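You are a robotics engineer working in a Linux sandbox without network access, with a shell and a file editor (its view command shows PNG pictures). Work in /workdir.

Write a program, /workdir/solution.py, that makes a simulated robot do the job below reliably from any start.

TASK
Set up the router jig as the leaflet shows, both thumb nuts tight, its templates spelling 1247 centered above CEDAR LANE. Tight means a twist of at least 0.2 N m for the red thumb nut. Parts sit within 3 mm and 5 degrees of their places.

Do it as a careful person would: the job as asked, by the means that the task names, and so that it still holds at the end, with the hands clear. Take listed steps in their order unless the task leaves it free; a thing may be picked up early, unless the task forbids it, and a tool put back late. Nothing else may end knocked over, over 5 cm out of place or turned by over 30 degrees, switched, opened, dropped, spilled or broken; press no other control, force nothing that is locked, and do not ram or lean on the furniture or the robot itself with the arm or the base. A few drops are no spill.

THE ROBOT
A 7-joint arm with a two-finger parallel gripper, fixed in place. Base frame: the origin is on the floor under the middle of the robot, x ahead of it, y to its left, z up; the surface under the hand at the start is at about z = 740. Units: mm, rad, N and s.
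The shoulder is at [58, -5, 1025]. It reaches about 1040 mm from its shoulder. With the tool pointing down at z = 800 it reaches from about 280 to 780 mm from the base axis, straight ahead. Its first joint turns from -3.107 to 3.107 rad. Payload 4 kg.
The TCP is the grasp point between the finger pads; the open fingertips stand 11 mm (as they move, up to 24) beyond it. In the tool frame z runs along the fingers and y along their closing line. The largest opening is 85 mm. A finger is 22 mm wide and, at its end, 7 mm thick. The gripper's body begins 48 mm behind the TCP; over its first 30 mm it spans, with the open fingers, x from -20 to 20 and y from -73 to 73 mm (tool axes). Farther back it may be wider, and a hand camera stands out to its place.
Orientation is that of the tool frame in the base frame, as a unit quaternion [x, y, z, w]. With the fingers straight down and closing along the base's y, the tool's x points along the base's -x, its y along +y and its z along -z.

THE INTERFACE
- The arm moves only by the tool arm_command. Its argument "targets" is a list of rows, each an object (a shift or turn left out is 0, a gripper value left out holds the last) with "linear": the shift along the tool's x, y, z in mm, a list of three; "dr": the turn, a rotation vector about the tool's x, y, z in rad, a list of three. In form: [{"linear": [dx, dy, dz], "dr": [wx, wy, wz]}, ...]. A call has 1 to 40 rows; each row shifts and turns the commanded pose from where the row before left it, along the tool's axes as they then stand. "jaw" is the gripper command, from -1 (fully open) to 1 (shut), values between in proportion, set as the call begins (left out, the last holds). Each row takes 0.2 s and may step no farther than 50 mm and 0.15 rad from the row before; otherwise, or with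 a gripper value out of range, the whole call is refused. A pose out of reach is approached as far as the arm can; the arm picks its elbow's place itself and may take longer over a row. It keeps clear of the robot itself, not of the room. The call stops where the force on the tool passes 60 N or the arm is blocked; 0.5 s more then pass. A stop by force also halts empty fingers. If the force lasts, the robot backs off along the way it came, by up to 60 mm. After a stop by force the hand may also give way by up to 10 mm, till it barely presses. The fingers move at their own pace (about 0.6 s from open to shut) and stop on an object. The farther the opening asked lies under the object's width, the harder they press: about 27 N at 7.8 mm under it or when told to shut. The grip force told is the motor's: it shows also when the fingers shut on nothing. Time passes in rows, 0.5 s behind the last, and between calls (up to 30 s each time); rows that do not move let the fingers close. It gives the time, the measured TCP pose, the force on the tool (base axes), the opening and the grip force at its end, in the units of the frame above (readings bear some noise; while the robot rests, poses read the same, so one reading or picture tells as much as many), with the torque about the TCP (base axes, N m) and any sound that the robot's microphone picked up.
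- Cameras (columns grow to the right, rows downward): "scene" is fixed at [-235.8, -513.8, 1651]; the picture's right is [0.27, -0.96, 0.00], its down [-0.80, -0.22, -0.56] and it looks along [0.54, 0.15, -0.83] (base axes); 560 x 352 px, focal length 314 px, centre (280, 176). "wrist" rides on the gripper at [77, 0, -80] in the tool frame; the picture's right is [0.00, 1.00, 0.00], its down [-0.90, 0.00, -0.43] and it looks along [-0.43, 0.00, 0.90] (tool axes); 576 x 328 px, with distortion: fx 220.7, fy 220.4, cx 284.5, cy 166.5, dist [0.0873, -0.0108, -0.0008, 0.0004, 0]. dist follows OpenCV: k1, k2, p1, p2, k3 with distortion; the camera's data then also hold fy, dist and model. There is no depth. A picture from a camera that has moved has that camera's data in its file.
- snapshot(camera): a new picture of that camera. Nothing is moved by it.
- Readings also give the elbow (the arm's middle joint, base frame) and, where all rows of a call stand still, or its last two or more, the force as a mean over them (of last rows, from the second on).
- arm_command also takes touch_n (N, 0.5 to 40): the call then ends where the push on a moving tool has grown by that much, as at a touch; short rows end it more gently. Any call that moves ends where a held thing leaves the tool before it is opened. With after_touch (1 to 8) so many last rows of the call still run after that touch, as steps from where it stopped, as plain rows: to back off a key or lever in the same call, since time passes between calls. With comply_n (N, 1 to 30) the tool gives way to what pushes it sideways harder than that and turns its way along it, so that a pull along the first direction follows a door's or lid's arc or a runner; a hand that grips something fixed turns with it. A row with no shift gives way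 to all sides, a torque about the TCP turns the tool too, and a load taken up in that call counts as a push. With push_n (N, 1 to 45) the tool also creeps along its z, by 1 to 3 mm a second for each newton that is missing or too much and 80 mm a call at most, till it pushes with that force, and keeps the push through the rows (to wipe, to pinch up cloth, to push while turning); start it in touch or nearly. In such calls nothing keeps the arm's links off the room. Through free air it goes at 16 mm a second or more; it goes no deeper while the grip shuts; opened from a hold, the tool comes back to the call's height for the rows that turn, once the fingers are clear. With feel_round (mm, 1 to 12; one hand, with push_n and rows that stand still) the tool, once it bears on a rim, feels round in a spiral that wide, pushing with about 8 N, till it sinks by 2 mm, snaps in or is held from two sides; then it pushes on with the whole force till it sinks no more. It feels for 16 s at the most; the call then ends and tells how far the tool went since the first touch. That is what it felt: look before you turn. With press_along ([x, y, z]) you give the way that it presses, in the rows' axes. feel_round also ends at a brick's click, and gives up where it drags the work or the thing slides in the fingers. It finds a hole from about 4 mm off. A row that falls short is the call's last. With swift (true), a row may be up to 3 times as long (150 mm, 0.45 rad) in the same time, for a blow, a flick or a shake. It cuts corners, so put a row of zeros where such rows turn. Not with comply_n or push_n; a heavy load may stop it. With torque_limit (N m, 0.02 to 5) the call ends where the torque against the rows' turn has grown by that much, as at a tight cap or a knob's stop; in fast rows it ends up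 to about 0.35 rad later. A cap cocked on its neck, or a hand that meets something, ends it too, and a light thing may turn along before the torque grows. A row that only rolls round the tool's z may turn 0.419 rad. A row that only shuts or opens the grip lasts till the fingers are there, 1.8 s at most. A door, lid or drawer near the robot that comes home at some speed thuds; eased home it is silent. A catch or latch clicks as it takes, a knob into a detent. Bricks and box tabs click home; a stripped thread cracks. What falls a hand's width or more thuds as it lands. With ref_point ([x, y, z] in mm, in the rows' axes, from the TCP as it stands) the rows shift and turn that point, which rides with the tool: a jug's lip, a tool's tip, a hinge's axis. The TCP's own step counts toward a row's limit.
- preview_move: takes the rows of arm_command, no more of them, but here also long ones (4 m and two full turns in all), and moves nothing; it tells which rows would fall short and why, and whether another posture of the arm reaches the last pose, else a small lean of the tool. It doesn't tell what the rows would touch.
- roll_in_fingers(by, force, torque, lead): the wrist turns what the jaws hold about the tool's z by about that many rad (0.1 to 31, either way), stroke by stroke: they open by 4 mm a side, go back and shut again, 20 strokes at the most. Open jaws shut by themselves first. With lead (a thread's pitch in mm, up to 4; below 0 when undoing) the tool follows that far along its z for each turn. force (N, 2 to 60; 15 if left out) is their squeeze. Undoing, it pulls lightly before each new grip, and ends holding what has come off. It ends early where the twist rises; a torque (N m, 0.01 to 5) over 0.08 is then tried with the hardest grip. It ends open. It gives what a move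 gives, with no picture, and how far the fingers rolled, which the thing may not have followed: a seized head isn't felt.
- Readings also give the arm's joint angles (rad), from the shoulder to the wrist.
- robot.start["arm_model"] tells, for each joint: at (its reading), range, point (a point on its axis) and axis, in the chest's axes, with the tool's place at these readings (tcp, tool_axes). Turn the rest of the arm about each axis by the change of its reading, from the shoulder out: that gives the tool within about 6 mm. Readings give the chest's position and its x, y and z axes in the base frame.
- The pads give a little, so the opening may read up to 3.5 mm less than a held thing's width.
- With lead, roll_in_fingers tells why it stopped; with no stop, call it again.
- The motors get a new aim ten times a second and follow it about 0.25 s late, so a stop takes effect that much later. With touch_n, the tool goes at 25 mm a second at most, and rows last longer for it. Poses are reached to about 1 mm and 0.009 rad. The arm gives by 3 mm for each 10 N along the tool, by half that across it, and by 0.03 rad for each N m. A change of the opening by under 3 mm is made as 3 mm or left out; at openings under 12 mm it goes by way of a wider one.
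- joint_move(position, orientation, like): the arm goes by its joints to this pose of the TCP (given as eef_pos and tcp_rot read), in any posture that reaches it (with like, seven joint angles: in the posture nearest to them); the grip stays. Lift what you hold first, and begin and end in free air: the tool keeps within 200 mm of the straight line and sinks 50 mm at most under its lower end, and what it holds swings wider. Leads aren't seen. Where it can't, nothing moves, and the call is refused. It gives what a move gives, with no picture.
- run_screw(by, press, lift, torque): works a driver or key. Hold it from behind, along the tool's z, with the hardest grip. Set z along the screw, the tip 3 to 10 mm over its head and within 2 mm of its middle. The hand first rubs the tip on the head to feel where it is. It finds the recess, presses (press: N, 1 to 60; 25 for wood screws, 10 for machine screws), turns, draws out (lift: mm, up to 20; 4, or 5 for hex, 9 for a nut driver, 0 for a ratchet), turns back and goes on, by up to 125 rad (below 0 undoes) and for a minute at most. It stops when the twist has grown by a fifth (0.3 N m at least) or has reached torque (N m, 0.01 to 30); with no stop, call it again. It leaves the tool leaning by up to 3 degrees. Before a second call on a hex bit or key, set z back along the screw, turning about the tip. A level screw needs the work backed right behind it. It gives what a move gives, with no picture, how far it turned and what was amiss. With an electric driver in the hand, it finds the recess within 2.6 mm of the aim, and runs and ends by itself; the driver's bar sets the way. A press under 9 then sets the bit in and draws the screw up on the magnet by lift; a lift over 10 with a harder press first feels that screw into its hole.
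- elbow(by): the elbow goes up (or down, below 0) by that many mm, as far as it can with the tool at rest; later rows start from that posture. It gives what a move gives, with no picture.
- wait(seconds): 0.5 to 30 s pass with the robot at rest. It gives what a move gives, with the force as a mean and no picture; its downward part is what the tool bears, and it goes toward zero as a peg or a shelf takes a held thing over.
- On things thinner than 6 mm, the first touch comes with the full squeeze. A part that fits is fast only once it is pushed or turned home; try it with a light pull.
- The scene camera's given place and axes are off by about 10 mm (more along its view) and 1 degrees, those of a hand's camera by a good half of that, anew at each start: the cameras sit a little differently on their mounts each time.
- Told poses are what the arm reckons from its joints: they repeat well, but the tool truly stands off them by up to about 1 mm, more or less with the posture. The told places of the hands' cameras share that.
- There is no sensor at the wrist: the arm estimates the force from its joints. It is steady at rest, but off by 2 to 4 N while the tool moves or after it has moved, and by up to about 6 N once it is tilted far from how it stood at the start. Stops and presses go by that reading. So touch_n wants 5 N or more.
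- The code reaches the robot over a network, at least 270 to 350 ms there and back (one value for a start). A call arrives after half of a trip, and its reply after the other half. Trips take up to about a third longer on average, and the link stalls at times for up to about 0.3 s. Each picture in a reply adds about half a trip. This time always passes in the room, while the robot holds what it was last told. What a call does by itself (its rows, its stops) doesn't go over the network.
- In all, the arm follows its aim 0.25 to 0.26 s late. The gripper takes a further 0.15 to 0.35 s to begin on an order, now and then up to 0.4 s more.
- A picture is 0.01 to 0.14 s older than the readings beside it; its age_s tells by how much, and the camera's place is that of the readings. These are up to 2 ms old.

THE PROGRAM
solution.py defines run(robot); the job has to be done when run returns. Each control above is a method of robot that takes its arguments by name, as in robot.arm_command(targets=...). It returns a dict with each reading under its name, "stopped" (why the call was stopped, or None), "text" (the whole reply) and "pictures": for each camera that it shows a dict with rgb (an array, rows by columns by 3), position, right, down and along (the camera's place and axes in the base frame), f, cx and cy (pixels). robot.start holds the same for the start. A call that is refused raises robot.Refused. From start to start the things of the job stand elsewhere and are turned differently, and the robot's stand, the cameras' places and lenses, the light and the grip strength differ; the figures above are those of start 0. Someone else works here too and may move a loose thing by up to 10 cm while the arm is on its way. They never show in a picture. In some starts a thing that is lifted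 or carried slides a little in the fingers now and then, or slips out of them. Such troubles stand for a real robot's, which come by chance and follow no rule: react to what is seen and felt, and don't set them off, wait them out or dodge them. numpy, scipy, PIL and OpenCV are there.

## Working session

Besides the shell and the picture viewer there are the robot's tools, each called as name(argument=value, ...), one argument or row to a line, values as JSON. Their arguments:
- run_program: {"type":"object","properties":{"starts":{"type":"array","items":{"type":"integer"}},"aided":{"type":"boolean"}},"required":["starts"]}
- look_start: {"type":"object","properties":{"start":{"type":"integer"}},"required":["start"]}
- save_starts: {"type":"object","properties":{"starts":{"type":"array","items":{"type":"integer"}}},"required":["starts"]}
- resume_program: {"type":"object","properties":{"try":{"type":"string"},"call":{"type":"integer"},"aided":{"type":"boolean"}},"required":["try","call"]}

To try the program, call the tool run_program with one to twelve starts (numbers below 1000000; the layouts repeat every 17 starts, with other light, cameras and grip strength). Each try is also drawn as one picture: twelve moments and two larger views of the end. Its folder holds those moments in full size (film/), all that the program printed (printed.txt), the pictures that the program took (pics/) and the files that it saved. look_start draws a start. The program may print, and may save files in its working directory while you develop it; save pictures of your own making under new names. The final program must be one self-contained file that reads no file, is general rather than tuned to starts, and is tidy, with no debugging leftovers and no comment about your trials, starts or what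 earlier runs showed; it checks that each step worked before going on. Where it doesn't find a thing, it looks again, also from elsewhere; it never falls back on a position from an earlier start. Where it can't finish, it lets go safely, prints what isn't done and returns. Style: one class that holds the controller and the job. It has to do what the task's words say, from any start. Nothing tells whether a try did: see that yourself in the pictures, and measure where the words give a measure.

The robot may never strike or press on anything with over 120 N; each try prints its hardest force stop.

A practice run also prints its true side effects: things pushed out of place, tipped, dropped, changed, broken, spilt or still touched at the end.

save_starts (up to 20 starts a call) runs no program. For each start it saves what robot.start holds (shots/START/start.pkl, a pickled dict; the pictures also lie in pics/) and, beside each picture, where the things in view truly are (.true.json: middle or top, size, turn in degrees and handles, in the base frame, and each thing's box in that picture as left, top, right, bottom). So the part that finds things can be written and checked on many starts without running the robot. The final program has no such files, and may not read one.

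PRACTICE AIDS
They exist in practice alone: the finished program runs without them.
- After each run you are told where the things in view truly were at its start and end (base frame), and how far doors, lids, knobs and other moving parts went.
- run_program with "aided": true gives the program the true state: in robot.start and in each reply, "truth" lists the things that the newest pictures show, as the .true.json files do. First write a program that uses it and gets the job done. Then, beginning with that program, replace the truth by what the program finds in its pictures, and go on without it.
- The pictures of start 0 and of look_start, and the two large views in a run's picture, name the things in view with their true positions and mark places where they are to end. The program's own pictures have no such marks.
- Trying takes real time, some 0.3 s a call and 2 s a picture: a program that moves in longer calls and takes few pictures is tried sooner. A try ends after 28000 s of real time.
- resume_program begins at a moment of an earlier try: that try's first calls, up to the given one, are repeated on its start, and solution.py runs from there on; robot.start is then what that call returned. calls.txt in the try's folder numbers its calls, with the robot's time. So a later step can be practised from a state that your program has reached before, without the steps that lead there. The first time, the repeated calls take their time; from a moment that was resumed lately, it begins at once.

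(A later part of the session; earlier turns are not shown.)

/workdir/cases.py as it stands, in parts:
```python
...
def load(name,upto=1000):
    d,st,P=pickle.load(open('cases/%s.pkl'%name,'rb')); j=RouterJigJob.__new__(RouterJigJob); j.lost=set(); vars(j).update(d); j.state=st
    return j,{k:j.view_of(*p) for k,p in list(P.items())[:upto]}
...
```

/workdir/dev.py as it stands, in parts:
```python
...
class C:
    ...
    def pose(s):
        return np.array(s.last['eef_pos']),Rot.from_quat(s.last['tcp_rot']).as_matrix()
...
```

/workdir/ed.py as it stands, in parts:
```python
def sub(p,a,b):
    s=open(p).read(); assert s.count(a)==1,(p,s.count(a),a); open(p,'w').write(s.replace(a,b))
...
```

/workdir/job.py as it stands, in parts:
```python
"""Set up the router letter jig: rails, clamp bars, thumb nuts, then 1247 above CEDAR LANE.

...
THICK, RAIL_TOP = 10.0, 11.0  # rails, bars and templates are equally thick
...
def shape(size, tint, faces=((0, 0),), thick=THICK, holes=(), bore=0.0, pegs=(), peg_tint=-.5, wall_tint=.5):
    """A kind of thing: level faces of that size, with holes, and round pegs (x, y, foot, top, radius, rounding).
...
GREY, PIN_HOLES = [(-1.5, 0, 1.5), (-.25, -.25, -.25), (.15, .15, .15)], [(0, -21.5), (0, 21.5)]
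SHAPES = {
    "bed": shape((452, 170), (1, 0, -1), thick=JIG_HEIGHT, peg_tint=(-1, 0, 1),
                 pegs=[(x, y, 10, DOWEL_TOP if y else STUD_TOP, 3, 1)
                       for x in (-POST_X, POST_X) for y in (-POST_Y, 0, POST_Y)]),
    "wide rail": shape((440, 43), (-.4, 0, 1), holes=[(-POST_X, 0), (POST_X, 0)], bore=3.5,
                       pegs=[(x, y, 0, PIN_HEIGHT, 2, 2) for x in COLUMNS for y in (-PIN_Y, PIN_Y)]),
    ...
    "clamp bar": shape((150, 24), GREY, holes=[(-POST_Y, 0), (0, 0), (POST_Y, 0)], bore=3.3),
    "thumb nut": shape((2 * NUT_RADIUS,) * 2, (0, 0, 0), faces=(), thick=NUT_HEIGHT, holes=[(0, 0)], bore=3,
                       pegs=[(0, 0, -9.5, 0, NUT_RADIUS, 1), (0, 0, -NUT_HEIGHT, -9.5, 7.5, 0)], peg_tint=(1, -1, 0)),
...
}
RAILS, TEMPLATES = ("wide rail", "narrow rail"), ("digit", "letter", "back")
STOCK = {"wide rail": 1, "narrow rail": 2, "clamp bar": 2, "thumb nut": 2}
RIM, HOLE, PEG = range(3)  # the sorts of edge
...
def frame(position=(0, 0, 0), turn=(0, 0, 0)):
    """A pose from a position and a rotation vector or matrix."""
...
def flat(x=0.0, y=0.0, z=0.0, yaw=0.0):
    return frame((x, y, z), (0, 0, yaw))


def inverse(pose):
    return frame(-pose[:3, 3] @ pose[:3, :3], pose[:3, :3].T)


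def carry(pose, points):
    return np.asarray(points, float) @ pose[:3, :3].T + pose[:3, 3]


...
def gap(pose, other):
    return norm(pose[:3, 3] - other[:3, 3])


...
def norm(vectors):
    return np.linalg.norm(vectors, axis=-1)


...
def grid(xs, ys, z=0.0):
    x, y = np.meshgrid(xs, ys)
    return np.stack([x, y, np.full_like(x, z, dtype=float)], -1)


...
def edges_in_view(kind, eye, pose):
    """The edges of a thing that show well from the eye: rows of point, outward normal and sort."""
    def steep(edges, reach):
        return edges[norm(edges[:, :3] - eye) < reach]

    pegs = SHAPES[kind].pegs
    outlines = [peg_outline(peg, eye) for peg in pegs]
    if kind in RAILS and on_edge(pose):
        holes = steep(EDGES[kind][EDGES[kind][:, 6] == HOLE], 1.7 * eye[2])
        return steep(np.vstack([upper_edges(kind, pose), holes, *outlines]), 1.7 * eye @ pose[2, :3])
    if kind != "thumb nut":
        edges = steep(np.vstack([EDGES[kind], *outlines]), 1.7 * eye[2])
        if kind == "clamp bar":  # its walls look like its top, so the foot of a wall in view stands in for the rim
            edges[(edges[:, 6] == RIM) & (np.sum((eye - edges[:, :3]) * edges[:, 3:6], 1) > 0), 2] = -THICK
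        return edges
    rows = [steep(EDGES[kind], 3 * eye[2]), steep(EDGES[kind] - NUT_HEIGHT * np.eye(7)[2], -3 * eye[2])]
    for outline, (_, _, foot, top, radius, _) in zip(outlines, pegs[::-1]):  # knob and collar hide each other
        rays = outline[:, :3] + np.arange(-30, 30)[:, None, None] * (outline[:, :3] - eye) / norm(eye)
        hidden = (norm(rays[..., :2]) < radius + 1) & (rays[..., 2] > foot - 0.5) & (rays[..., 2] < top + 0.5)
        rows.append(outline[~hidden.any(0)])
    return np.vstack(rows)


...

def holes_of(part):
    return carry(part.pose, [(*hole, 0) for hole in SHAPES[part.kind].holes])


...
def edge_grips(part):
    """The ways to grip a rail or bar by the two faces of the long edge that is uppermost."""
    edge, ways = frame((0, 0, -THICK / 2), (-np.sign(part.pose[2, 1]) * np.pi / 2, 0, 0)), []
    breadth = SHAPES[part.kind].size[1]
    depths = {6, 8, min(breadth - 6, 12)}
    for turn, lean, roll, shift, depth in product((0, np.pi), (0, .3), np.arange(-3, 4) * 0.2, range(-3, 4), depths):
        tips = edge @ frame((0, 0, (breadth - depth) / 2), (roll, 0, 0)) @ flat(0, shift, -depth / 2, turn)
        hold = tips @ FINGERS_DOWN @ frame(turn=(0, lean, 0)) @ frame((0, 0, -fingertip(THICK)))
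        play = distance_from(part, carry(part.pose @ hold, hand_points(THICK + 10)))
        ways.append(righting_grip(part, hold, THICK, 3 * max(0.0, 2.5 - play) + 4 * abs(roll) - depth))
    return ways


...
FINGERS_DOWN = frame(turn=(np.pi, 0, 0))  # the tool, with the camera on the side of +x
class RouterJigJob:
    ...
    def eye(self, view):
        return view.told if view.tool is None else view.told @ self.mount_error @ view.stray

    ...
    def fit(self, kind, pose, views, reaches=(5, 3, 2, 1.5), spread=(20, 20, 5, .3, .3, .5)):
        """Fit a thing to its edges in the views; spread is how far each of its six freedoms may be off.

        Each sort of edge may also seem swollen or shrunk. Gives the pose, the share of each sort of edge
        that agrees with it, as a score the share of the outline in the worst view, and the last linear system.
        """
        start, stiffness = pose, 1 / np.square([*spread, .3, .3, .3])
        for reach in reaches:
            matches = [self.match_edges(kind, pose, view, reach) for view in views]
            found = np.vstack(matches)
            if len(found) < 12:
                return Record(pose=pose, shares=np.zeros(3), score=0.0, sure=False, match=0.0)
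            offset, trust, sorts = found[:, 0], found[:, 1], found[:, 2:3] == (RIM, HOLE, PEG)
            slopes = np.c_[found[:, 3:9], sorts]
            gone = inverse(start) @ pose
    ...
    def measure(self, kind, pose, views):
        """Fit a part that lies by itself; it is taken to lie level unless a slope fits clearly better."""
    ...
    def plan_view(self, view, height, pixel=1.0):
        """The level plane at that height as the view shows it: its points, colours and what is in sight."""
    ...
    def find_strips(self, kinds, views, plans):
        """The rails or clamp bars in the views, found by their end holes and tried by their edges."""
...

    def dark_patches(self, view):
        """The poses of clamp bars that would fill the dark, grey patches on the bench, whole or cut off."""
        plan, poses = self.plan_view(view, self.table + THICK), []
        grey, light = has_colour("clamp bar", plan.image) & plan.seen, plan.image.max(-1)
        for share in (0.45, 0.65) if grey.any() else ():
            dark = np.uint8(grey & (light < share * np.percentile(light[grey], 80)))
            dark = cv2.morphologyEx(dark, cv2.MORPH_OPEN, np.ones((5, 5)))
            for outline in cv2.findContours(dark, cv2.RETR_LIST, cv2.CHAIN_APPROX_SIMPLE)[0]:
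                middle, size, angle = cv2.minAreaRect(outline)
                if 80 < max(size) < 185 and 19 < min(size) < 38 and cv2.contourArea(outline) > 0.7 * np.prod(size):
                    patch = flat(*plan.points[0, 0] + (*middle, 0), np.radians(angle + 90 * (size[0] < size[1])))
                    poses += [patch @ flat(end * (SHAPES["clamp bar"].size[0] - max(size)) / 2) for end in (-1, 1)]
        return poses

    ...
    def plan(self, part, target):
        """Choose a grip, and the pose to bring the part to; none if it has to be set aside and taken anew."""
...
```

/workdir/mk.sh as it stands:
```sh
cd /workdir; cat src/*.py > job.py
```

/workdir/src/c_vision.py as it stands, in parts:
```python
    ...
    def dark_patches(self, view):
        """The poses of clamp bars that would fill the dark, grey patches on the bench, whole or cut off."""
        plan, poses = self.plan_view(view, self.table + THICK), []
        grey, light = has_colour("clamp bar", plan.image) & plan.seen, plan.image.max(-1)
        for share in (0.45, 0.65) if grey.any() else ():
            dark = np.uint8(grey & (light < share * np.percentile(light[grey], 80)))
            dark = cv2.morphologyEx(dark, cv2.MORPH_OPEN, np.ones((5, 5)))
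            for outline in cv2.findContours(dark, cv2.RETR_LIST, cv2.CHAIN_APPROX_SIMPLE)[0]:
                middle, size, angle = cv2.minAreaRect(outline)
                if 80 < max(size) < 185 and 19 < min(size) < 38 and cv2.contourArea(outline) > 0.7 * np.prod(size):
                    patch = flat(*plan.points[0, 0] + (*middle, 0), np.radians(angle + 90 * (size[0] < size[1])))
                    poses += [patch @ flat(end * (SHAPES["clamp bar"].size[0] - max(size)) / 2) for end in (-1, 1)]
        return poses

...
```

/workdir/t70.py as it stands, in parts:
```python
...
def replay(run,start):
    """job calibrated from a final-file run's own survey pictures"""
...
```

View /workdir/v/a.png

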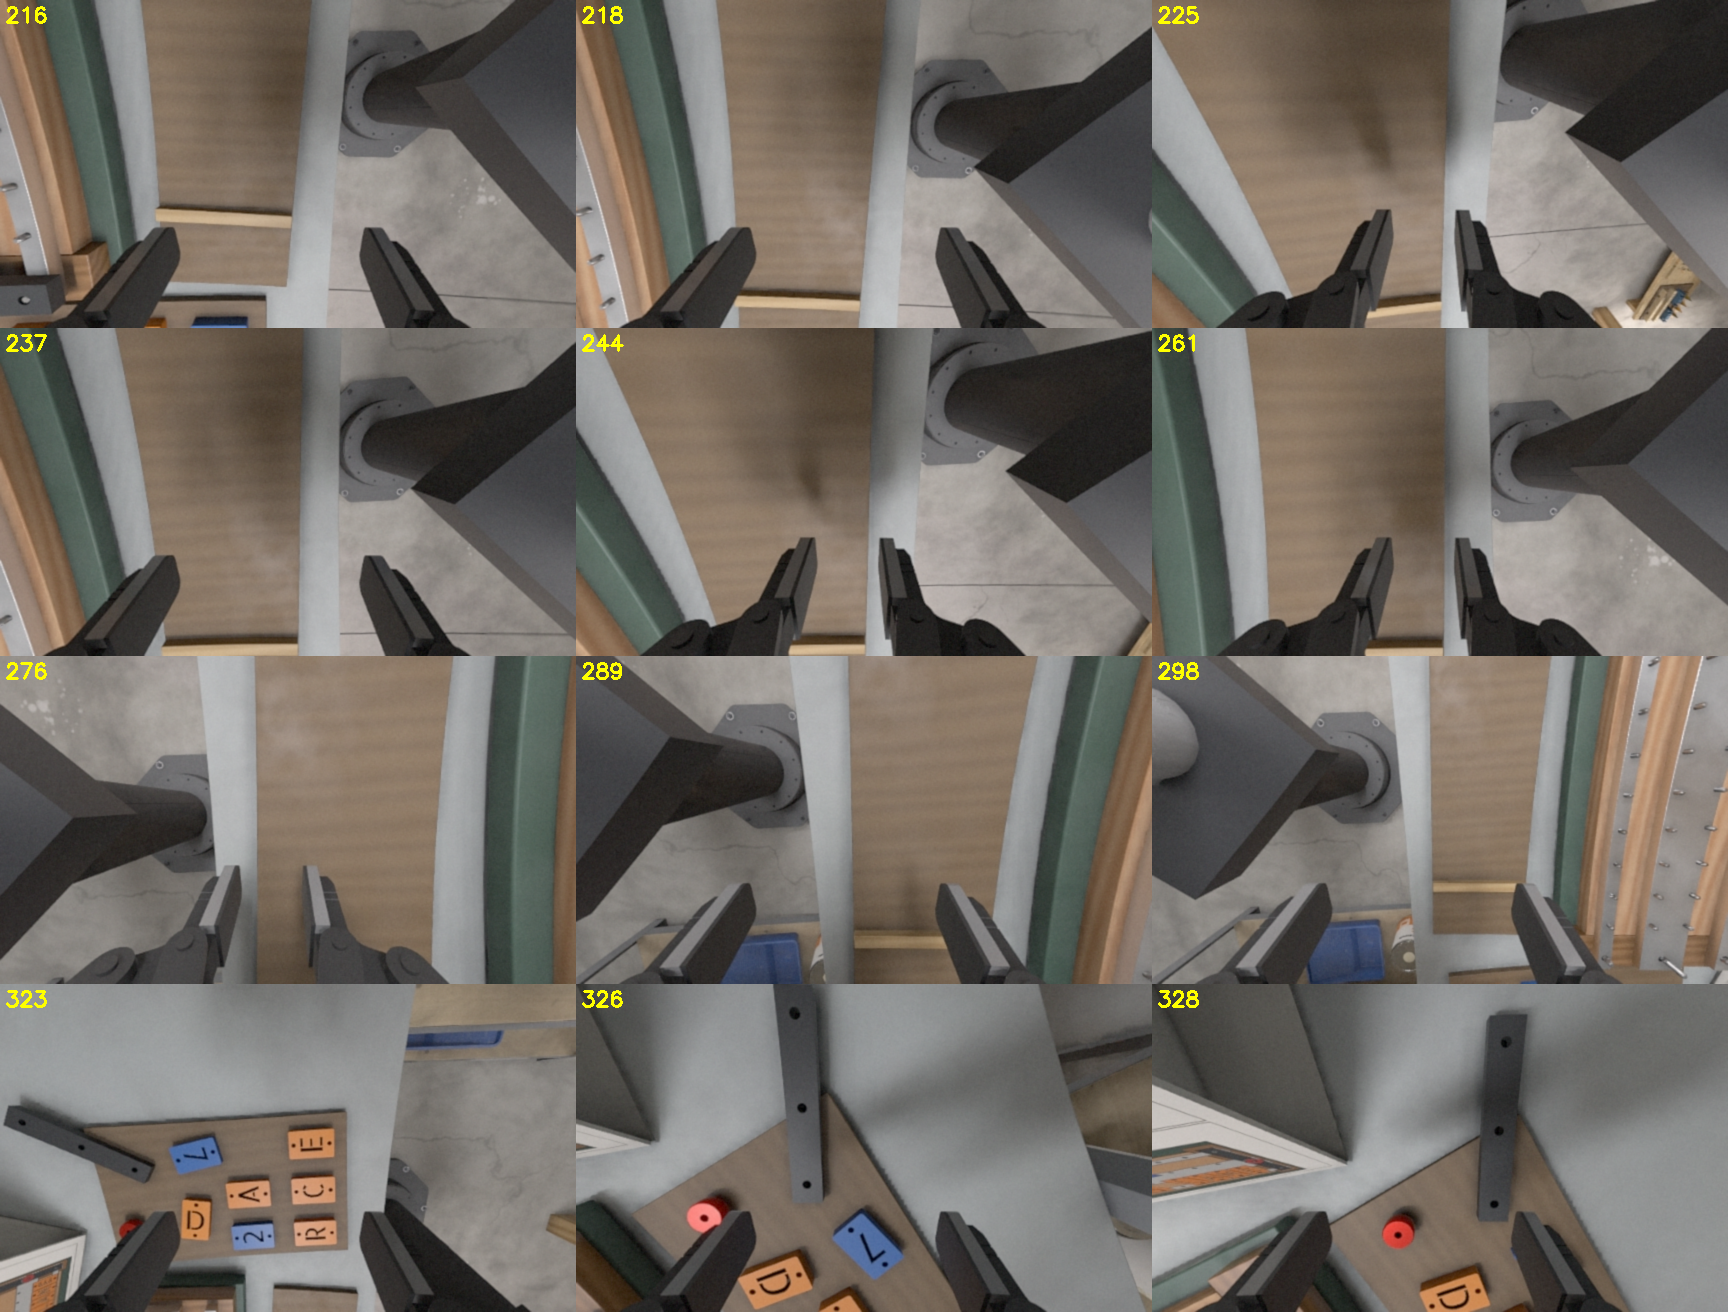

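```bash
cd /workdir; cp -r src src_v8; cat ed.py; nproc; cat stress.py | head -70; cat dev_stub.py; ls cases | tr '\n' ' '
```

```text
def sub(p,a,b):
    s=open(p).read(); assert s.count(a)==1,(p,s.count(a),a); open(p,'w').write(s.replace(a,b))
def fun(p,name,new):
    """replace a whole method/function"""
    import re
    s=open(p).read(); m=re.search(r'^( *)(?:@staticmethod\n *)?def %s\(.*?(?=^\1(?:def |@|# -)|^def |^[A-Z]|\Z)'%name,s,re.S|re.M); assert m,name
    tail=re.search(r'\n*$',m.group(0)).group(0) or '\n'
    open(p,'w').write(s[:m.start()]+(new.strip('\n')+tail if new else '')+s[m.end():])
V='src/c_vision.py'; M='src/d_move.py'; J='src/e_job.py'; H='src/a_head.py'; I='src/b_init.py'
2
"""dev only: lets parts fall on the way, to practise the recovery"""
from harness import *
class Stress(Dev):
    chance=0.75; other=0; skip=('thumb nut',)
    def install(s,step):
        s.rng=getattr(s,'rng',None) or np.random.default_rng(int(abs(s.jig[0,3]*1000+s.jig[1,3]*77))%100000)
        if step.kind in s.skip: return
        s.todrop=s.rng.random()<(s.chance if step.sign else s.other)
        try: super().install(step)
        except s.troubles as e:
            s.log('STEPFAIL',step.kind,step.sign,e); print('STEPFAIL',step.kind,step.sign,e)
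            if not step.sign: raise
            if s.held: s.stand_clear(); s.held=None
            s.blocked=[]; step.sign=None
    def line_up(s,target,entry):
        if s.todrop:
            s.todrop=False; w=s.held.way.width
            goal=target@flat(z=entry+5)@inverse(s.held.grip); r=s.rng.random()
            a,b=s.raised(s.aim,w),s.raised(goal,w)
            if r<0.2: mid=nudged(b,(0,0,-s.rng.random()*max(0,b[2,3]-goal[2,3]))); v=np.array((0,0,0.))
            else:
                u=s.rng.uniform(0,1) if r<0.75 else s.rng.uniform(0.75,1)
                q=s.posture(a)[0]*(1-u)+s.posture(b)[0]*u; mid=s.raised(s.chain(q)[0],w)
                v=(s.chain(q+0.01*(s.posture(b)[0]-s.posture(a)[0]))[0]-s.chain(q)[0])[:3,3]*(1,1,0); v=v/max(norm(v),1e-6)*s.rng.uniform(0,30)
                if not(s.within_reach(nudged(mid,-2*v)) and s.within_reach(nudged(mid,2*v))): v*=0
            s.travel(nudged(mid,-2*v)); s.checkpoint('drop')
            s.follow([nudged(mid,k*v) for k in (-1,0,1,2)],jaw=1-2*(w+4)/85); s.set_opening(0)
            s.log('DROP',s.held.kind,s.held.sign,rpy(inverse(s.jig)@mid@s.held.grip),'v %.0f'%(5*norm(v)))
            raise Failed('dropped on purpose')
        super().line_up(target,entry)
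import sys; sys.path.insert(0,'/workdir')
from harness import *
def run(robot):
    j=Dev(robot); j.work()
300_157.pkl 300_59.pkl 301_151.pkl 301_188.pkl 302_60.pkl 303_201.pkl 303_307.pkl 304_58.pkl 305_245.pkl 305_264.pkl 306_188.pkl 306_60.pkl 307_203.pkl 307_457.pkl 308_247.pkl 308_54.pkl 309_58.pkl 310_133.pkl 310_268.pkl 311_106.pkl 311_265.pkl 340_124.pkl 342_220.pkl 347_82.pkl 348_215.pkl 351_58.pkl 353_162.pkl 354_114.pkl 359_495.pkl 362_243.pkl 364_715.pkl 368_677.pkl 369_390.pkl 370_318.pkl 371_222.pkl 376_212.pkl 382_82.pkl flipped_at.pk nuts.pk 
```

```bash
cd /workdir; cat harness.py | head -110; cat t14.py | head -30; cat lv.sh sm.sh
```

```text
"""dev only: logging / recording / checkpoints round the job"""
import pickle,time,os,traceback,copy,gzip
import numpy as np
import job
from job import *
np.set_printoptions(precision=2,suppress=True,linewidth=200)
def tilt_of(pose): return np.arccos(np.clip(pose[2, 2], -1, 1))
def ps(p): return '(%.2f %.2f %.2f y%.2f t%.2f)'%(*p[:3,3],np.degrees(yaw_of(p)),np.degrees(tilt_of(p)))
class Rec:
    def __init__(s,robot,log,record=True):
        s.robot=robot; s.start=robot.start; s.Refused=robot.Refused; s.n=0; s.log=log; s.f=open('rec.pkl','wb') if record else None
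        if s.f: pickle.dump(('start',{},robot.start),s.f)
    def __getattr__(s,name):
        def f(**k):
            r=getattr(s.robot,name)(**k); s.n+=1
            if s.f: pickle.dump((name,k,r),s.f); s.f.flush()
            o={a:b for a,b in k.items() if a not in('targets','like','orientation','position')}
            if name=='snapshot': s.log('  #%d snap'%s.n)
            else:
                s.log('  #%d %.0fs %s%s %s -> %s F%s T%s w%.1f q3 %.2f q7 %.2f %s'%(s.n,r['time_s'],name,'[%d]'%len(k['targets']) if 'targets' in k else '',{a:(round(b,2) if isinstance(b,float) else b) for a,b in o.items()} or '',r['eef_pos'],r['contact_force'],r['torque'],r['width'],r['joint angles'][2],r['joint angles'][6],
                  ''))
                if name not in('arm_command','joint_move') or r['stopped'] or 'push_n' in k or 'sound' in r['text']: s.log('     TEXT',' | '.join(l for l in r['text'].split('\n') if l.split(':')[0] not in KNOWN).replace('; the commanded pose now lies on the row\'s line, as far along as the tool got','').replace('the force on the tool changed by as much as was asked','TOUCH'))
            return r
        return f
KNOWN={"joints allow a turn about the tool's z of",'text','time_s','eef_pos','tcp_rot','contact_force','torque','width','finger_force','joint angles','elbow','chest position','chest axes','pictures','truth'}
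class Replay:
    class Refused(Exception): pass
    class End(BaseException): pass
    def __init__(s,run):
        s.f=open(run+'/rec.pkl','rb'); s.start=pickle.load(s.f)[2]
    def __getattr__(s,name):
        def f(**k):
            try: n,kk,r=pickle.load(s.f)
            except EOFError: raise Replay.End('eof')
            if n!=name: raise Replay.End('diverged %s %s'%(n,name))
            return r
        return f
def records(run):
    f=open(run+'/rec.pkl','rb'); out=[]
    while True:
        try: out.append(pickle.load(f))
        except EOFError: return out
def short(x):
    if isinstance(x,np.ndarray) and x.shape==(4,4): return ps(x)
    if isinstance(x,Record):
        d=vars(x)
        if 'image' in d: return 'view'
        return '<'+' '.join('%s'%short(d[k]) if k in('kind','sign','pose') else '%s=%s'%(k,short(d[k])) for k in ('kind','sign','pose','score','shares','swell','hold','opening','depth','cost','target') if d.get(k) is not None)+'>'
    if isinstance(x,(list,tuple)): return '['+', '.join(short(y) for y in x)+']'
    if isinstance(x,(float,np.floating)): return '%.2f'%x
    return str(x)
class Dev(RouterJigJob):
    depth=0; quiet=0
    def __init__(s,robot,record=True,out='log.txt'):
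        s.out=open(out,'w'); s.t0=time.time(); super().__init__(Rec(robot,s.log,record))
    def log(s,*a): print(' '*s.depth+' '.join(map(str,a)),file=s.out,flush=True)
    def checkpoint(s,tag):
        if getattr(s,'nock',0): return
        d={k:v for k,v in vars(s).items() if k not in('robot','out','t0','state','marks','depth','lastm','troubles')}
        pickle.dump(d,open('ck_%d.pkl'%s.robot.n,'wb')); s.log('CHECKPOINT',s.robot.n,tag,'real %.0fs'%(time.time()-s.t0),'cpu %.0fs'%time.process_time())
    @classmethod
    def resume(cls,robot,run,n):
        s=cls.__new__(cls); s.lost=set(); s.out=open('log.txt','w'); s.t0=time.time(); vars(s).update(pickle.load(open('/workdir/runs/%s/ck_%d.pkl'%(run,n),'rb')))
        s.robot=Rec(robot,s.log); s.troubles=(Failed,robot.Refused); s.robot.n=n; s.state=robot.start; return s
def trace(name,args=True,quiet=False,ck=False,extra=None):
    if not hasattr(RouterJigJob,name): return
    def f(s,*a,**k):
        if ck: s.checkpoint(name+' '+short(a[:2]))
        show=not s.quiet
        if show and name!='fit': s.log('>',name,short(a) if args else '')
        s.depth+=1; s.quiet+=quiet
        try: r=getattr(RouterJigJob,name)(s,*a,**k)
        except Failed as e:
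            s.log('FAILED in',name,':',e); raise
        finally: s.depth-=1; s.quiet-=quiet
        if name=='measure': s.lastm=r
        if show and (r is not None or extra): s.log('<',name,a[0] if name=='fit' else '',short(r) if r is not None else '',extra(s) if extra else '')
        return r
    setattr(Dev,name,f)
mnt=lambda s:'mount %s %s table %.2f'%(s.mount_error[:3,3],np.degrees(turn_of(s.mount_error)),s.table)
for n in ('survey','install','check_all','insert','turn_nut','recover'): trace(n,ck=True)
for n in ('find_jig','approach','find','look_around','plan','pick','release','lower','feel_round','fit','find_bed','set_aside','line_up','draw_in','stand_clear','turn_over'): trace(n)
trace('check_grip',extra=lambda s:'grip '+rpy(FINGERS_DOWN@s.held.grip)+' in jig '+rpy(inverse(s.jig)@s.tool()@s.held.grip))
trace('measure',args=False,quiet=True)
trace('locate',extra=lambda s:' '.join(rpy(inverse(s.jig)@s.loose[-1].pose).split()))
trace('settle',extra=lambda s:ps(s.tool()))
trace('note',args=False,quiet=True,extra=lambda s:' '.join('%s(%.0f,%.0f,%.0f,t%.0f)'%(p.sign or p.kind[:2],*(inverse(s.jig)@p.pose)[:3,3],np.degrees(tilt_of(p.pose))) for p in s.loose)); trace('calibrate',args=False,quiet=True,extra=mnt); trace('refine_mount',args=False,quiet=True,extra=mnt)
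def offline(run,n):
    """job object at checkpoint n with all views of the run (by call number)"""
    R=records('/workdir/runs/'+run); j=RouterJigJob.__new__(RouterJigJob); vars(j).update(pickle.load(open('/workdir/runs/%s/ck_%d.pkl'%(run,n),'rb')))
    j.__dict__.setdefault('balance',np.ones(3,np.float32))
    first=int(open('/workdir/runs/%s/log.txt'%run).read().split('#')[1].split()[0])-1
    V={}; st=R[0][2]
    for i,(name,k,r) in enumerate(R):
        if name=='snapshot':
            if 'wrist' in r['pictures']: V[i+first]=j.view_of(r['pictures']['wrist'],st['width'])
        else: st=r
    j.state=st
    return j,V
def rpy(p):
    a=Rotation.from_matrix(p[:3,:3]).as_euler('ZYX',degrees=True); return '(%.2f %.2f %.2f yaw %.2f pitch %.2f roll %.2f)'%(*p[:3,3],*a)

def replay(run):
    """rerun the code on the recorded replies, writing checkpoints into the run's folder"""
    os.chdir('/workdir/runs/'+run); j=Dev(Replay('.'),record=False,out='/tmp/replay.txt')
    try: j.work()
    except (Replay.End,Exception) as e: print('ended',repr(e))
    os.chdir('/workdir')
trace('check_jig',extra=lambda s:'jig '+rpy(s.jig))
trace('find_fallen_rail',args=False,quiet=True)
from harness import *
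import sys
def load(L):
    j=RouterJigJob.__new__(RouterJigJob); vars(j).update(pickle.load(open('v/lay_%d.pkl'%L,'rb'))); return j
if __name__=='__main__':
  for L in (9,10):
    j=load(L)
    for p in j.loose:
        if 'rail' in p.kind: print(L,p.kind,rpy(inverse(j.jig)@p.pose))
  for L in (0,6,16):
    j=load(L); print(L,' '.join('%s(%.0f,%.0f,%.0f,t%.0f)'%(p.sign or p.kind[:2],*(inverse(j.jig)@p.pose)[:3,3],np.degrees(tilt_of(p.pose))) for p in j.loose))
#!/bin/sh
# lv.sh RUN FROM TO [width]: log between two call numbers, terse
awk -v a=$2 -v b=$3 '/^ *#[0-9]+ /{c=substr($1,2)+0} c>=a && c<=b' /workdir/runs/$1/log.txt | sed -E "s/^ *//; s/shares=/s/; s/ target=.*//; s/ q3 .*//; s/ T\[[^]]*\]//; s/arm_command/ac/; s/; the commanded pose is now the measured one//; s/'//g" | grep -v -E "^(< note|> note|> measure|< measure|> locate|#[0-9]+ snap|> settle|< settle|> find|> plan|> pick|> approach|> line_up|> check_grip|> insert|> install|CHECKPOINT|> lower|> release|> turn_nut|FAILED in (update|locate|approach|line_up|check_grip))" | cut -c1-${4:-150}
#!/bin/sh
# sm.sh NNN : one-line summary + failures of each run in the batch
cd /workdir/runs
for d in $1_start*; do n=${d#*start}
echo "== $d L$((n%17)) $(grep CHECKPOINT $d/log.txt | tail -1 | cut -d' ' -f2,5,7) sim $(tail -1 $d/calls.txt | cut -d' ' -f2) feel $(grep -c '> feel_round' $d/log.txt) aside $(grep -c '> set_aside' $d/log.txt) around $(grep -c '> look_around' $d/log.txt): $(tail -1 $d/printed.txt | cut -c1-150)"
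awk '/CHECKPOINT.*install/{cur=$4" "$5; ck=$2} /^ *#[0-9]/{c=$1} /FAILED/{sub(/^ */,""); sub(/FAILED in [a-z_]* : /,""); k=c; if(k!=last) print "    ck" ck, cur, c, $0; last=k}' $d/log.txt | head -${2:-8}
done
```

```bash
cd /workdir; cat > e1.py <<'E'
from ed import *
sub(H,'''    "thumb nut": shape((2 * NUT''','''    "standing bar": shape((150, THICK), GREY, thick=24.0),  # a clamp bar on its long edge
    "thumb nut": shape((2 * NUT''')
sub(H,'''RAILS, TEMPLATES = ("wide rail", "narrow rail"), ("digit", "letter", "back")''','''RAILS, BARS, TEMPLATES = ("wide rail", "narrow rail"), ("clamp bar", "standing bar"), ("digit", "letter", "back")''')
sub(H,'''        if kind == "clamp bar":  # its walls look like its top, so the foot of a wall in view stands in for the rim
            edges[(edges[:, 6] == RIM) & (np.sum((eye - edges[:, :3]) * edges[:, 3:6], 1) > 0), 2] = -THICK
''','''        if kind in BARS:  # its walls look like its top, so the foot of a wall in view stands in for the rim
            facing = np.sum((eye - edges[:, :3]) * edges[:, 3:6], 1) > 0
            edges[(edges[:, 6] == RIM) & facing, 2] = -SHAPES[kind].thick
''')
sub(H,'''def holes_of(part):''','''def standing(kind, pose):
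    """Whether it is a bar that is nearer to standing on its long edge than to lying flat."""
    return kind == "clamp bar" and abs(pose[2, 1]) > abs(pose[2, 2])


def upper_side(kind, pose):
    """In a part that has rolled over, the frame in the middle of the long side that is uppermost."""
    return frame((0, 0, -THICK / 2), (-np.sign(pose[2, 1]) * np.pi / 2, 0, 0)) @ flat(z=SHAPES[kind].size[1] / 2)


def holes_of(part):''')
sub(H,'''    edge, ways = frame((0, 0, -THICK / 2), (-np.sign(part.pose[2, 1]) * np.pi / 2, 0, 0)), []
    breadth = SHAPES[part.kind].size[1]
    depths = {6, 8, min(breadth - 6, 12)}
''','''    edge, ways = upper_side(part.kind, part.pose), []
    depths = {6, 8, min(SHAPES[part.kind].size[1] - 6, 12)}
''')
sub(H,'''frame((0, 0, (breadth - depth) / 2), (roll, 0, 0))''','''frame((0, 0, -depth / 2), (roll, 0, 0))''')
sub(V,'''        start, stiffness = pose, 1''','''        if standing(kind, pose):
            side = upper_side(kind, pose)
            fitted = self.fit("standing bar", pose @ side, views, reaches, spread)
            fitted.pose = fitted.pose @ inverse(side)
            return fitted
        start, stiffness = pose, 1''')
sub(V,'''    def dark_patches(self, view):''','''    def end_contrasts(self, pose, view):
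        """How much each end of a bar differs in colour from what lies past it; 0 for an end out of sight."""
        lengths = np.outer((-1, 1), np.r_[66:74:2, 90:98:2]).ravel()
        colours, seen = self.colours(view, carry(pose, grid(lengths, [0], -THICK / 2)))
        within, past = np.median(np.log(colours + 10).reshape(2, 2, 4, 3), 2).swapaxes(0, 1)
        return np.abs(within - past).max(-1) * seen.reshape(2, 8).all(1)

    def dark_patches(self, view):''')
sub(V,'''19 < min(size) < 38''','''7 < min(size) < 38''')
E
python e1.py; sh mk.sh; cat > t71.py <<'E'
from t70 import *
import time
j,V=replay('051',460)
ON=frame((0,-THICK/2,4),(np.pi/2,0,0))
for n in (171,174,212,215,247,250,254,156,158,163):
    v=V[n]; t=time.time(); P=j.dark_patches(v)
    for p in P:
        for lie in (np.eye(4),ON):
            f=j.measure('clamp bar',p@lie,[v])
            if f.score>0.6: print(n,'ON' if lie is ON else 'FL',rpy(f.pose),'%.2f m%.2f'%(f.score,f.match),f.shares,j.end_contrasts(f.pose,v))
    print(n,len(P),'%.1fs'%(time.time()-t))
E
python t71.py
```

```text
171 ON (671.63 191.16 754.55 yaw 76.13 pitch -6.10 roll 77.76) 0.87 m0.82 [0.87 0.   0.  ] [0.   1.39]
171 ON (680.33 226.23 758.23 yaw 73.82 pitch -0.60 roll 77.65) 0.75 m0.72 [0.75 0.   0.  ] [1.2  0.25]
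171 ON (671.36 192.35 755.88 yaw 76.25 pitch -6.34 roll 77.52) 0.86 m0.82 [0.86 0.   0.  ] [0.   1.39]
171 ON (679.92 227.58 760.17 yaw 74.08 pitch -1.26 roll 77.66) 0.75 m0.72 [0.75 0.   0.  ] [1.19 0.26]
171 ON (404.88 137.67 755.89 yaw 89.81 pitch -0.47 roll 90.28) 1.00 m0.98 [1. 0. 0.] [0. 0.]
171 ON (404.67 192.30 755.56 yaw 90.04 pitch -0.02 roll 90.51) 1.00 m0.98 [1. 0. 0.] [0. 0.]
171 6 1.2s
174 ON (603.37 476.65 763.60 yaw 116.76 pitch 4.18 roll 91.78) 0.70 m0.67 [0.7 0.  0. ] [0.02 0.08]
174 FL (580.31 533.01 730.37 yaw 115.97 pitch 10.94 roll 6.86) 0.68 m0.64 [0.68 0.75 0.  ] [0.9  0.03]
174 ON (571.05 540.80 758.18 yaw 116.77 pitch 4.00 roll 91.98) 1.00 m0.99 [1. 0. 0.] [0.84 0.63]
174 2 0.6s
212 FL (569.99 540.83 759.45 yaw 114.29 pitch 8.17 roll -0.02) 0.87 m0.67 [0.87 0.31 0.  ] [1.52 1.38]
212 ON (571.80 540.44 758.76 yaw 116.71 pitch 5.08 roll 92.14) 0.98 m0.96 [0.98 0.   0.  ] [1.51 1.38]
212 FL (597.63 524.03 735.24 yaw 116.89 pitch 4.84 roll -25.07) 0.86 m0.70 [0.86 0.4  0.  ] [1.53 0.03]
212 ON (582.53 528.83 754.03 yaw 116.97 pitch 4.76 roll 94.53) 0.91 m0.89 [0.91 0.   0.  ] [0.4  1.28]
212 ON (421.98 297.70 755.41 yaw 0.01 pitch -0.25 roll 89.88) 0.79 m0.77 [0.79 0.   0.  ] [0.01 0.  ]
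212 FL (465.85 283.50 730.59 yaw 0.12 pitch -0.00 roll 0.00) 0.93 m0.74 [0.93 0.38 0.  ] [0.76 0.  ]
212 ON (463.07 297.64 755.45 yaw 0.28 pitch -0.39 roll 89.77) 1.00 m0.98 [1. 0. 0.] [0.3 0. ]
212 4 0.7s
215 FL (398.97 226.56 755.78 yaw 90.04 pitch 0.00 roll -0.00) 0.87 m0.70 [0.87 0.42 0.  ] [0.   0.71]
215 ON (390.52 238.44 794.49 yaw 89.99 pitch -0.07 roll -19.95) 0.85 m0.72 [0.85 0.47 0.  ] [0.  0.9]
215 FL (397.24 238.29 762.84 yaw 90.01 pitch 0.00 roll -0.00) 0.81 m0.63 [0.81 0.25 0.  ] [0.   0.84]
215 ON (398.25 238.86 768.82 yaw 90.12 pitch -0.00 roll 0.00) 0.85 m0.64 [0.85 0.38 0.  ] [0.   0.78]
215 2 0.5s
247 ON (486.41 313.30 756.46 yaw 178.67 pitch -3.02 roll 118.81) 1.00 m0.97 [1. 0. 0.] [1.02 0.  ]
247 ON (499.76 314.47 753.33 yaw -178.78 pitch 1.91 roll 102.82) 0.79 m0.74 [0.79 0.   0.  ] [1.24 0.  ]
247 FL (560.82 536.42 768.38 yaw 116.92 pitch 4.34 roll -13.83) 0.67 m0.60 [0.67 0.44 0.  ] [1.32 1.08]
247 ON (571.17 541.37 758.84 yaw 116.33 pitch 5.87 roll 92.18) 1.00 m0.98 [1. 0. 0.] [1.04 0.94]
247 FL (564.30 538.33 757.41 yaw 116.40 pitch 5.68 roll -15.70) 0.66 m0.60 [0.66 0.6  0.  ] [1.33 1.1 ]
247 ON (571.17 541.37 758.85 yaw 116.33 pitch 5.89 roll 92.19) 1.00 m0.98 [1. 0. 0.] [1.03 0.94]
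247 4 0.9s
250 0 0.1s
254 0 0.1s
156 FL (557.96 528.84 767.59 yaw 95.54 pitch 15.96 roll 20.46) 0.80 m0.60 [0.8  0.35 0.  ] [0.02 0.  ]
156 ON (561.61 529.99 773.13 yaw 91.28 pitch -0.74 roll 62.92) 0.70 m0.68 [0.7 0.  0. ] [0.04 0.  ]
156 FL (553.98 542.23 759.44 yaw 91.71 pitch 0.00 roll -0.00) 0.65 m0.67 [0.65 1.   0.  ] [0.29 0.  ]
156 ON (561.25 548.31 773.54 yaw 91.25 pitch -0.79 roll 63.06) 0.80 m0.77 [0.8 0.  0. ] [0.29 0.  ]
156 2 0.4s
158 0 0.1s
163 0 0.0s
```

```bash
cd /workdir; cat > t72.py <<'E'
from t70 import *
import time
ON=frame((0,-THICK/2,4),(np.pi/2,0,0))
run,start,lo,hi,step=sys.argv[1],*map(int,sys.argv[2:6])
j,V=replay(run,start); t=time.time(); N=[n for n in V if lo<=n<=hi][::step]; c=0
for n in N:
    v=V[n]
    if j.eye(v)[2,3]-j.jig[2,3]<150: continue
    c+=1
    for p in j.dark_patches(v):
        f=j.measure('clamp bar',p@ON,[v]); e=j.end_contrasts(f.pose,v)
        if standing('clamp bar',f.pose) and f.score>0.85 and e.min()>0.1: print(start,n,rpy(inverse(j.jig)@f.pose),'%.2f m%.2f'%(f.score,f.match),e)
print(start,c,'views %.0fs'%(time.time()-t))
E
sed -i 's/for share in (0.45, 0.65) if/for share in (0.45, 0.65, 0.8) if/' src/c_vision.py; sh mk.sh
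(python t72.py 051 460 1 400 1; python t72.py 051 458 1 330 1) > /tmp/a.txt 2>&1 & (python t72.py 050 455 1 400 1;  python t72.py 051 461 1 340 1) > /tmp/b.txt 2>&1; wait; cat /tmp/a.txt /tmp/b.txt | sed -E 's/\.[0-9]{2} (yaw|pitch|roll)/ \1/g' | awk '{k=$1" "$2; if(k!=l)print; l=k}' | cut -c1-110 | head -60
```

```text
460 46 (232.30 16.08 -27 yaw -90 pitch -6 roll 86.84) 0.85 m0.80 [0.81 0.47]
460 128 (-29.54 -286.17 -34 yaw -179 pitch 0 roll 91.72) 0.97 m0.92 [0.36 0.47]
460 174 (-462.11 88.56 -20 yaw -153 pitch 4 roll 91.99) 1.00 m0.99 [0.84 0.63]
460 212 (-461.74 89.31 -20 yaw -153 pitch 5 roll 92.15) 0.98 m0.96 [1.51 1.38]
460 241 (187.10 -74.60 -41 yaw -179 pitch 2 roll 95.84) 0.97 m0.91 [0.34 0.19]
460 247 (-462.68 88.68 -19 yaw -153 pitch 5 roll 92.19) 1.00 m0.98 [1.04 0.94]
460 304 (-155.77 242.10 -50 yaw 167 pitch -9 roll 81.99) 0.89 m0.87 [0.42 1.49]
460 92 views 35s
458 27 (341.76 114.12 -38 yaw -179 pitch -0 roll 91.62) 1.00 m0.98 [1.19 1.2 ]
458 35 (341.80 114.50 -36 yaw -179 pitch -1 roll 79.63) 1.00 m0.97 [1.19 1.18]
458 42 (355.29 108.22 -29 yaw -179 pitch -0 roll 81.13) 0.94 m0.91 [0.22 1.12]
458 48 (231.23 -9.37 -25 yaw -89 pitch 3 roll 88.91) 0.85 m0.79 [0.43 0.76]
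458 161 (-357.30 68.09 -15 yaw 179 pitch -1 roll 63.99) 0.87 m0.82 [0.49 0.65]
458 192 (228.78 -10.54 -26 yaw -89 pitch 6 roll 94.99) 0.88 m0.77 [0.45 1.11]
458 203 (-42.73 69.34 -23 yaw -179 pitch -3 roll 97.89) 0.95 m0.91 [0.11 0.28]
458 227 (352.97 102.56 -14 yaw 179 pitch 0 roll 116.84) 0.99 m0.96 [1.29 1.15]
458 261 (319.86 115.89 -32 yaw 177 pitch -2 roll 129.13) 0.99 m0.97 [0.9  0.67]
458 266 (152.29 71.81 -24 yaw 179 pitch 2 roll 94.38) 0.99 m0.95 [0.18 0.1 ]
458 302 (189.03 74.21 -37 yaw 179 pitch 1 roll 97.97) 0.89 m0.85 [0.59 0.4 ]
458 320 (189.10 74.23 -36 yaw -180 pitch -0 roll 97.66) 0.88 m0.85 [0.59 0.44]
458 74 views 34s
455 4 (-263.51 -28.03 -33 yaw -86 pitch -4 roll 54.56) 0.94 m0.89 [0.85 0.17]
455 42 (242.03 -33.02 -21 yaw -91 pitch -1 roll 123.93) 0.91 m0.87 [0.11 0.2 ]
455 248 (244.94 13.13 -24 yaw -89 pitch 0 roll 90.63) 1.00 m0.92 [0.72 0.24]
455 103 views 37s
461 4 (-11.93 -124.40 -23 yaw 177 pitch 0 roll 110.14) 0.97 m0.94 [0.17 0.13]
461 11 (-356.58 62.04 -11 yaw 179 pitch 1 roll 116.86) 0.99 m0.91 [0.56 0.82]
461 41 (137.41 -86.09 -37 yaw 176 pitch -12 roll 90.16) 1.00 m0.98 [0.92 0.13]
461 44 (226.79 8.19 -15 yaw -90 pitch -3 roll 95.67) 0.87 m0.81 [0.97 1.13]
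461 187 (15.20 -57.83 -25 yaw 179 pitch -1 roll 77.24) 0.95 m0.89 [0.13 0.25]
461 58 views 28s
```

```bash
cd /workdir; cat > t73.py <<'E'
from t70 import *
run=sys.argv[1]
for start in map(int,sys.argv[2:]):
  try: j,V=replay(run,start)
  except Exception as e: print(start,'replay',e); continue
  N=[n for n in V if 140<=n<=270]; out=[]; known=[]
  for n in N:
    v=V[n]; h=j.eye(v)[2,3]-j.jig[2,3]
    if h>200: continue
    c=[p.pose for p in j.find_strips(('clamp bar',),[v],[j.plan_view(v,j.table+20)])]
    known+=[p for p in c if all(gap(p,q)>5 for q in known)]
    for tag,p in [('L',p) for p in known]+[('S',j.jig@flat(x,0,21,np.pi/2)) for x in(-205,205)]:
        if norm((p-j.eye(v))[:2,3])>130 or (tag=='L' and p[2,3]>j.jig[2,3]): continue
        f=j.fit('clamp bar',p,[v],(3,2,1.5),(5,5,.03,.0003,.0003,.1))
        if f.score>0.7 and f.shares[HOLE]>0.6:
            e=j.end_contrasts(f.pose,v); out.append('%s%.1f/%.1f'%(tag,*sorted(e)[::-1]))
  print(start,' '.join(out))
E
python t73.py 051 455 458 459 460 461 462 > /tmp/a.txt 2>&1 & python t73.py 051 463 464 465 466 467 468 > /tmp/b.txt 2>&1; wait; cat /tmp/a.txt /tmp/b.txt
```

```text
455 L0.5/0.2 L0.4/0.4 S0.7/0.7 S1.0/0.0 L0.2/0.0 L2.3/0.3 S1.0/0.5 S0.9/0.3 S1.3/0.4
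458 L0.5/0.5 L0.8/0.4 L0.4/0.0 S0.7/0.5 S1.0/0.0 L1.1/0.9 L1.1/0.9 L1.2/0.0 L0.9/0.7 L1.0/0.6 L1.0/0.7
459 L0.6/0.5 L1.7/0.5 S0.4/0.0 S0.8/0.0 L0.5/0.3 L0.9/0.5 S0.9/0.7 S0.5/0.0 S0.5/0.2 S0.8/0.3 S1.0/0.2 S1.3/0.3 S1.1/0.3
460 L0.5/0.0 L1.9/0.6 L0.5/0.4 L0.7/0.6 S0.7/0.0 S0.7/0.5
461 L0.6/0.6 L1.6/0.6 S0.4/0.0
462 L0.6/0.5 L1.6/0.5 S0.8/0.7 S1.3/0.0 L1.2/1.0 L1.1/1.1 S1.0/0.8 S1.0/0.4 S1.0/0.8 S1.5/0.5
463 S0.7/0.7 S0.7/0.0 L0.9/0.3 L0.5/0.2 L0.6/0.6 S0.8/0.0 S0.4/0.0
464 L1.1/0.6 L0.3/0.0 L1.0/0.5 S0.4/0.0
465 L0.5/0.0 L1.4/0.8 S1.2/0.0 L0.5/0.4 L1.1/0.5
466 L1.2/0.4 L0.6/0.2 L0.6/0.4 S0.9/0.1
467 L0.5/0.3 L0.7/0.5 S0.9/0.0 S0.8/0.7 S0.7/0.6 S1.0/0.6 S1.0/0.5
468 L0.6/0.4 L1.6/0.5 S1.8/0.0 S0.8/0.0 L1.2/0.9 L1.0/0.6 L1.7/0.6 S0.6/0.5 S1.0/0.2 S0.9/0.8 S1.3/0.9
```

```bash
cd /workdir; cat > t74.py <<'E'
from t70 import *
j,V=replay('051',461)
for n in V:
    if n<216:
        for lv in (20,21,55):
          for p in j.find_strips(('clamp bar',),[V[n]],[j.plan_view(V[n],j.table+lv)]):
            q=inverse(j.jig)@p.pose
            if q[1,3]<-150: print('origin',n,lv,rpy(q),p.score,j.end_contrasts(p.pose,V[n])); g=p.pose
g=globals().get('g',j.jig@flat(-30,-250,-20))
for a,b in ((216,218),(220,222),(237,239),(255,258),(269,271),(289,292)):
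    f=j.measure('clamp bar',g,[V[a],V[b]]); print(a,rpy(inverse(j.jig)@f.pose),'%.2f'%f.score,f.shares,f.sure,j.end_contrasts(f.pose,V[a]),j.end_contrasts(f.pose,V[b])); g=f.pose if f.sure and f.shares[1]>.3 else g
E
python t74.py
```

```text
origin 54 21 (-42.46 -239.63 1.43 yaw -179.22 pitch 6.10 roll 0.00) 1.5873287671232876 [1.2 0. ]
216 (-46.01 -240.16 2.80 yaw -177.63 pitch 0.01 roll -0.00) 0.38 [0.38 0.38 0.  ] False [0.   0.29] [0.18 0.32]
220 (-47.08 -238.37 -26.19 yaw 177.05 pitch -3.21 roll 5.79) 0.52 [0.55 0.48 0.  ] True [0.   0.07] [0.06 0.16]
237 (-47.10 -238.70 -29.03 yaw 177.06 pitch 0.01 roll -0.00) 0.51 [0.55 0.51 0.  ] True [0.09 0.03] [0.   0.12]
255 (-46.33 -238.51 -23.14 yaw 176.92 pitch 0.01 roll -0.00) 0.61 [0.61 0.42 0.  ] True [0.08 0.12] [0.   0.06]
269 (-44.85 -235.31 -14.34 yaw 177.49 pitch 5.18 roll 21.97) 0.59 [0.62 0.46 0.  ] True [0.1  0.12] [0.  0.1]
289 (-43.42 -233.04 -12.69 yaw 177.60 pitch 0.01 roll -0.00) 0.52 [0.52 0.34 0.  ] True [0.1 0. ] [0.07 0.03]
```

```bash
cd /workdir; grep -A400 "CHECKPOINT.*install.*clamp" runs/035_start441/log.txt | grep -E "< locate|< plan|draw_in|set_aside|FAILED|CHECKPOINT.*install" | head -14 | cut -c1-220; python - <<'E'
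from t70 import *
j,V=replay('051',458)
p=j.jig@flat(345,105,-22)
f=j.measure('clamp bar',p,[V[229],V[233]]); print(rpy(inverse(j.jig)@f.pose),f.score,f.shares)
part=Record(kind='clamp bar',sign=None,pose=f.pose); j.loose=[part]; j.aim=V[233].tool
w=j.plan(part,j.jig@flat(205,0,21,np.pi/2)); print(rpy(inverse(j.jig)@part.pose@w.hold@FINGERS_DOWN),w.depth,w.aside,w.cost,w.opening)
f=j.measure('clamp bar',j.jig@flat(320,118,-27),[V[268],V[270]]); print(rpy(inverse(j.jig)@f.pose),f.score,f.shares)
for L in range(17):
    k=load(L); print(L,[' '.join(rpy(inverse(k.jig)@p.pose).replace('(','').replace(')','').split()[i] for i in (0,1,2,4,6,8)) for p in k.loose if p.kind=='clamp bar'])
E
```

```text
CHECKPOINT 124 install [<clamp bar>] real 308s cpu 37s
 < locate   (-355.47 63.16 -20.77 yaw -179.97 pitch 0.05 roll 0.00)
 < plan  <hold=(-11.41 0.00 17.80 y0.00 t151.35) opening=32 depth=8.50 cost=4.87 target=(684.51 -212.95 799.02 y-44.97 t0.05)> 
 < locate   (-205.05 0.72 21.41 yaw 89.74 pitch -0.00 roll -0.05)
CHECKPOINT 148 install [<clamp bar>] real 342s cpu 41s
 < locate   (224.04 73.59 -53.40 yaw -152.54 pitch 0.05 roll 0.03)
 < plan  <hold=(11.41 6.22 19.34 y172.30 t148.24) opening=34 depth=3.04 cost=20.56> 
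  > draw_in []
 < locate   (314.11 76.78 -20.30 yaw 178.78 pitch 0.04 roll -15.35)
 < plan  <hold=(0.00 1.06 16.14 y180.00 t177.14) opening=32 depth=7.04 cost=2.33 target=(394.73 -503.00 798.64 y135.03 t0.05)> 
 < locate   (205.51 0.62 21.13 yaw -89.98 pitch 0.00 roll 0.05)
CHECKPOINT 211 install [<thumb nut>] real 442s cpu 62s
 < locate   (-409.65 -27.05 -14.42 yaw 43.56 pitch -0.03 roll -0.04)
 < plan  <hold=(-0.00 -4.72 17.02 y90.00 t168.54) opening=33 depth=8.50 cost=1.66 target=(684.50 -212.96 814.02 y-104.97 t0.05)> 
(341.39 104.22 -24.10 yaw -0.02 pitch -0.02 roll -19.61) 0.7045454545454546 [0.83 0.95 0.  ]
(329.97 104.87 -3.81 yaw 2.86 pitch -28.54 roll -6.02) 3.0490394992330225 True 20.930626908983037 34
(315.32 112.90 -28.62 yaw -3.23 pitch -0.00 roll 10.64) 0.6818181818181818 [0.81 0.99 0.  ]
0 ['-354.97 64.05 -21.28 -179.98 -0.03 -0.00', '360.69 64.90 -22.22 -177.86 -0.03 -0.00']
1 ['365.62 63.78 -21.50 178.05 0.04 -0.00', '-463.95 71.41 -23.47 -177.10 5.01 0.01']
2 ['-355.27 64.29 -21.18 179.85 0.03 -0.00', '419.40 83.89 -20.84 -117.26 0.01 0.03']
3 ['369.86 100.72 -24.83 160.55 3.69 17.11', '-355.25 64.55 -22.13 179.89 0.02 8.59']
4 ['355.09 64.33 -20.97 179.78 -0.01 0.00', '-420.77 67.34 -21.29 171.51 -0.01 0.01']
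5 ['-355.19 64.35 -22.07 179.90 -0.01 -0.00', '416.61 94.45 -23.84 -91.13 -5.51 -0.00']
6 ['361.23 45.24 -21.47 179.86 0.01 -0.00', '-420.38 65.25 -21.72 150.73 0.01 -0.01']
7 ['-367.66 105.59 -24.94 -126.95 -4.09 0.02', '345.25 59.41 -21.59 -176.14 0.02 -0.00']
8 ['355.88 84.74 -22.58 -179.65 -0.02 -0.00', '-413.30 84.83 -22.07 169.59 -0.02 0.00']
9 ['-354.56 63.03 -20.70 179.96 -0.01 -0.01', '313.47 100.84 -22.37 140.45 4.73 0.00']
10 ['-383.60 101.43 -23.29 -53.86 -4.19 0.00', '333.53 92.86 -21.15 -159.97 -3.86 13.70']
11 ['360.86 71.91 -21.52 -179.63 0.01 0.00', '-335.42 97.86 -23.12 173.92 1.75 18.78']
12 ['-379.76 78.24 -20.47 -158.51 -0.03 -0.01', '355.94 64.57 -21.60 179.77 -0.03 0.00']
13 ['355.28 64.01 -21.74 179.83 -0.01 -0.00', '-462.46 57.03 -23.68 153.64 4.58 0.01']
14 ['-355.67 63.98 -20.96 -179.99 -0.01 0.00', '426.03 79.34 -21.30 157.68 -0.01 0.01']
15 ['412.51 90.75 -22.41 162.18 4.46 13.49', '-452.54 91.46 -22.00 -166.21 -0.01 -0.01']
16 ['-354.67 64.25 -21.67 -179.98 0.01 0.00', '341.81 105.42 -25.32 179.54 0.01 -0.00']
```

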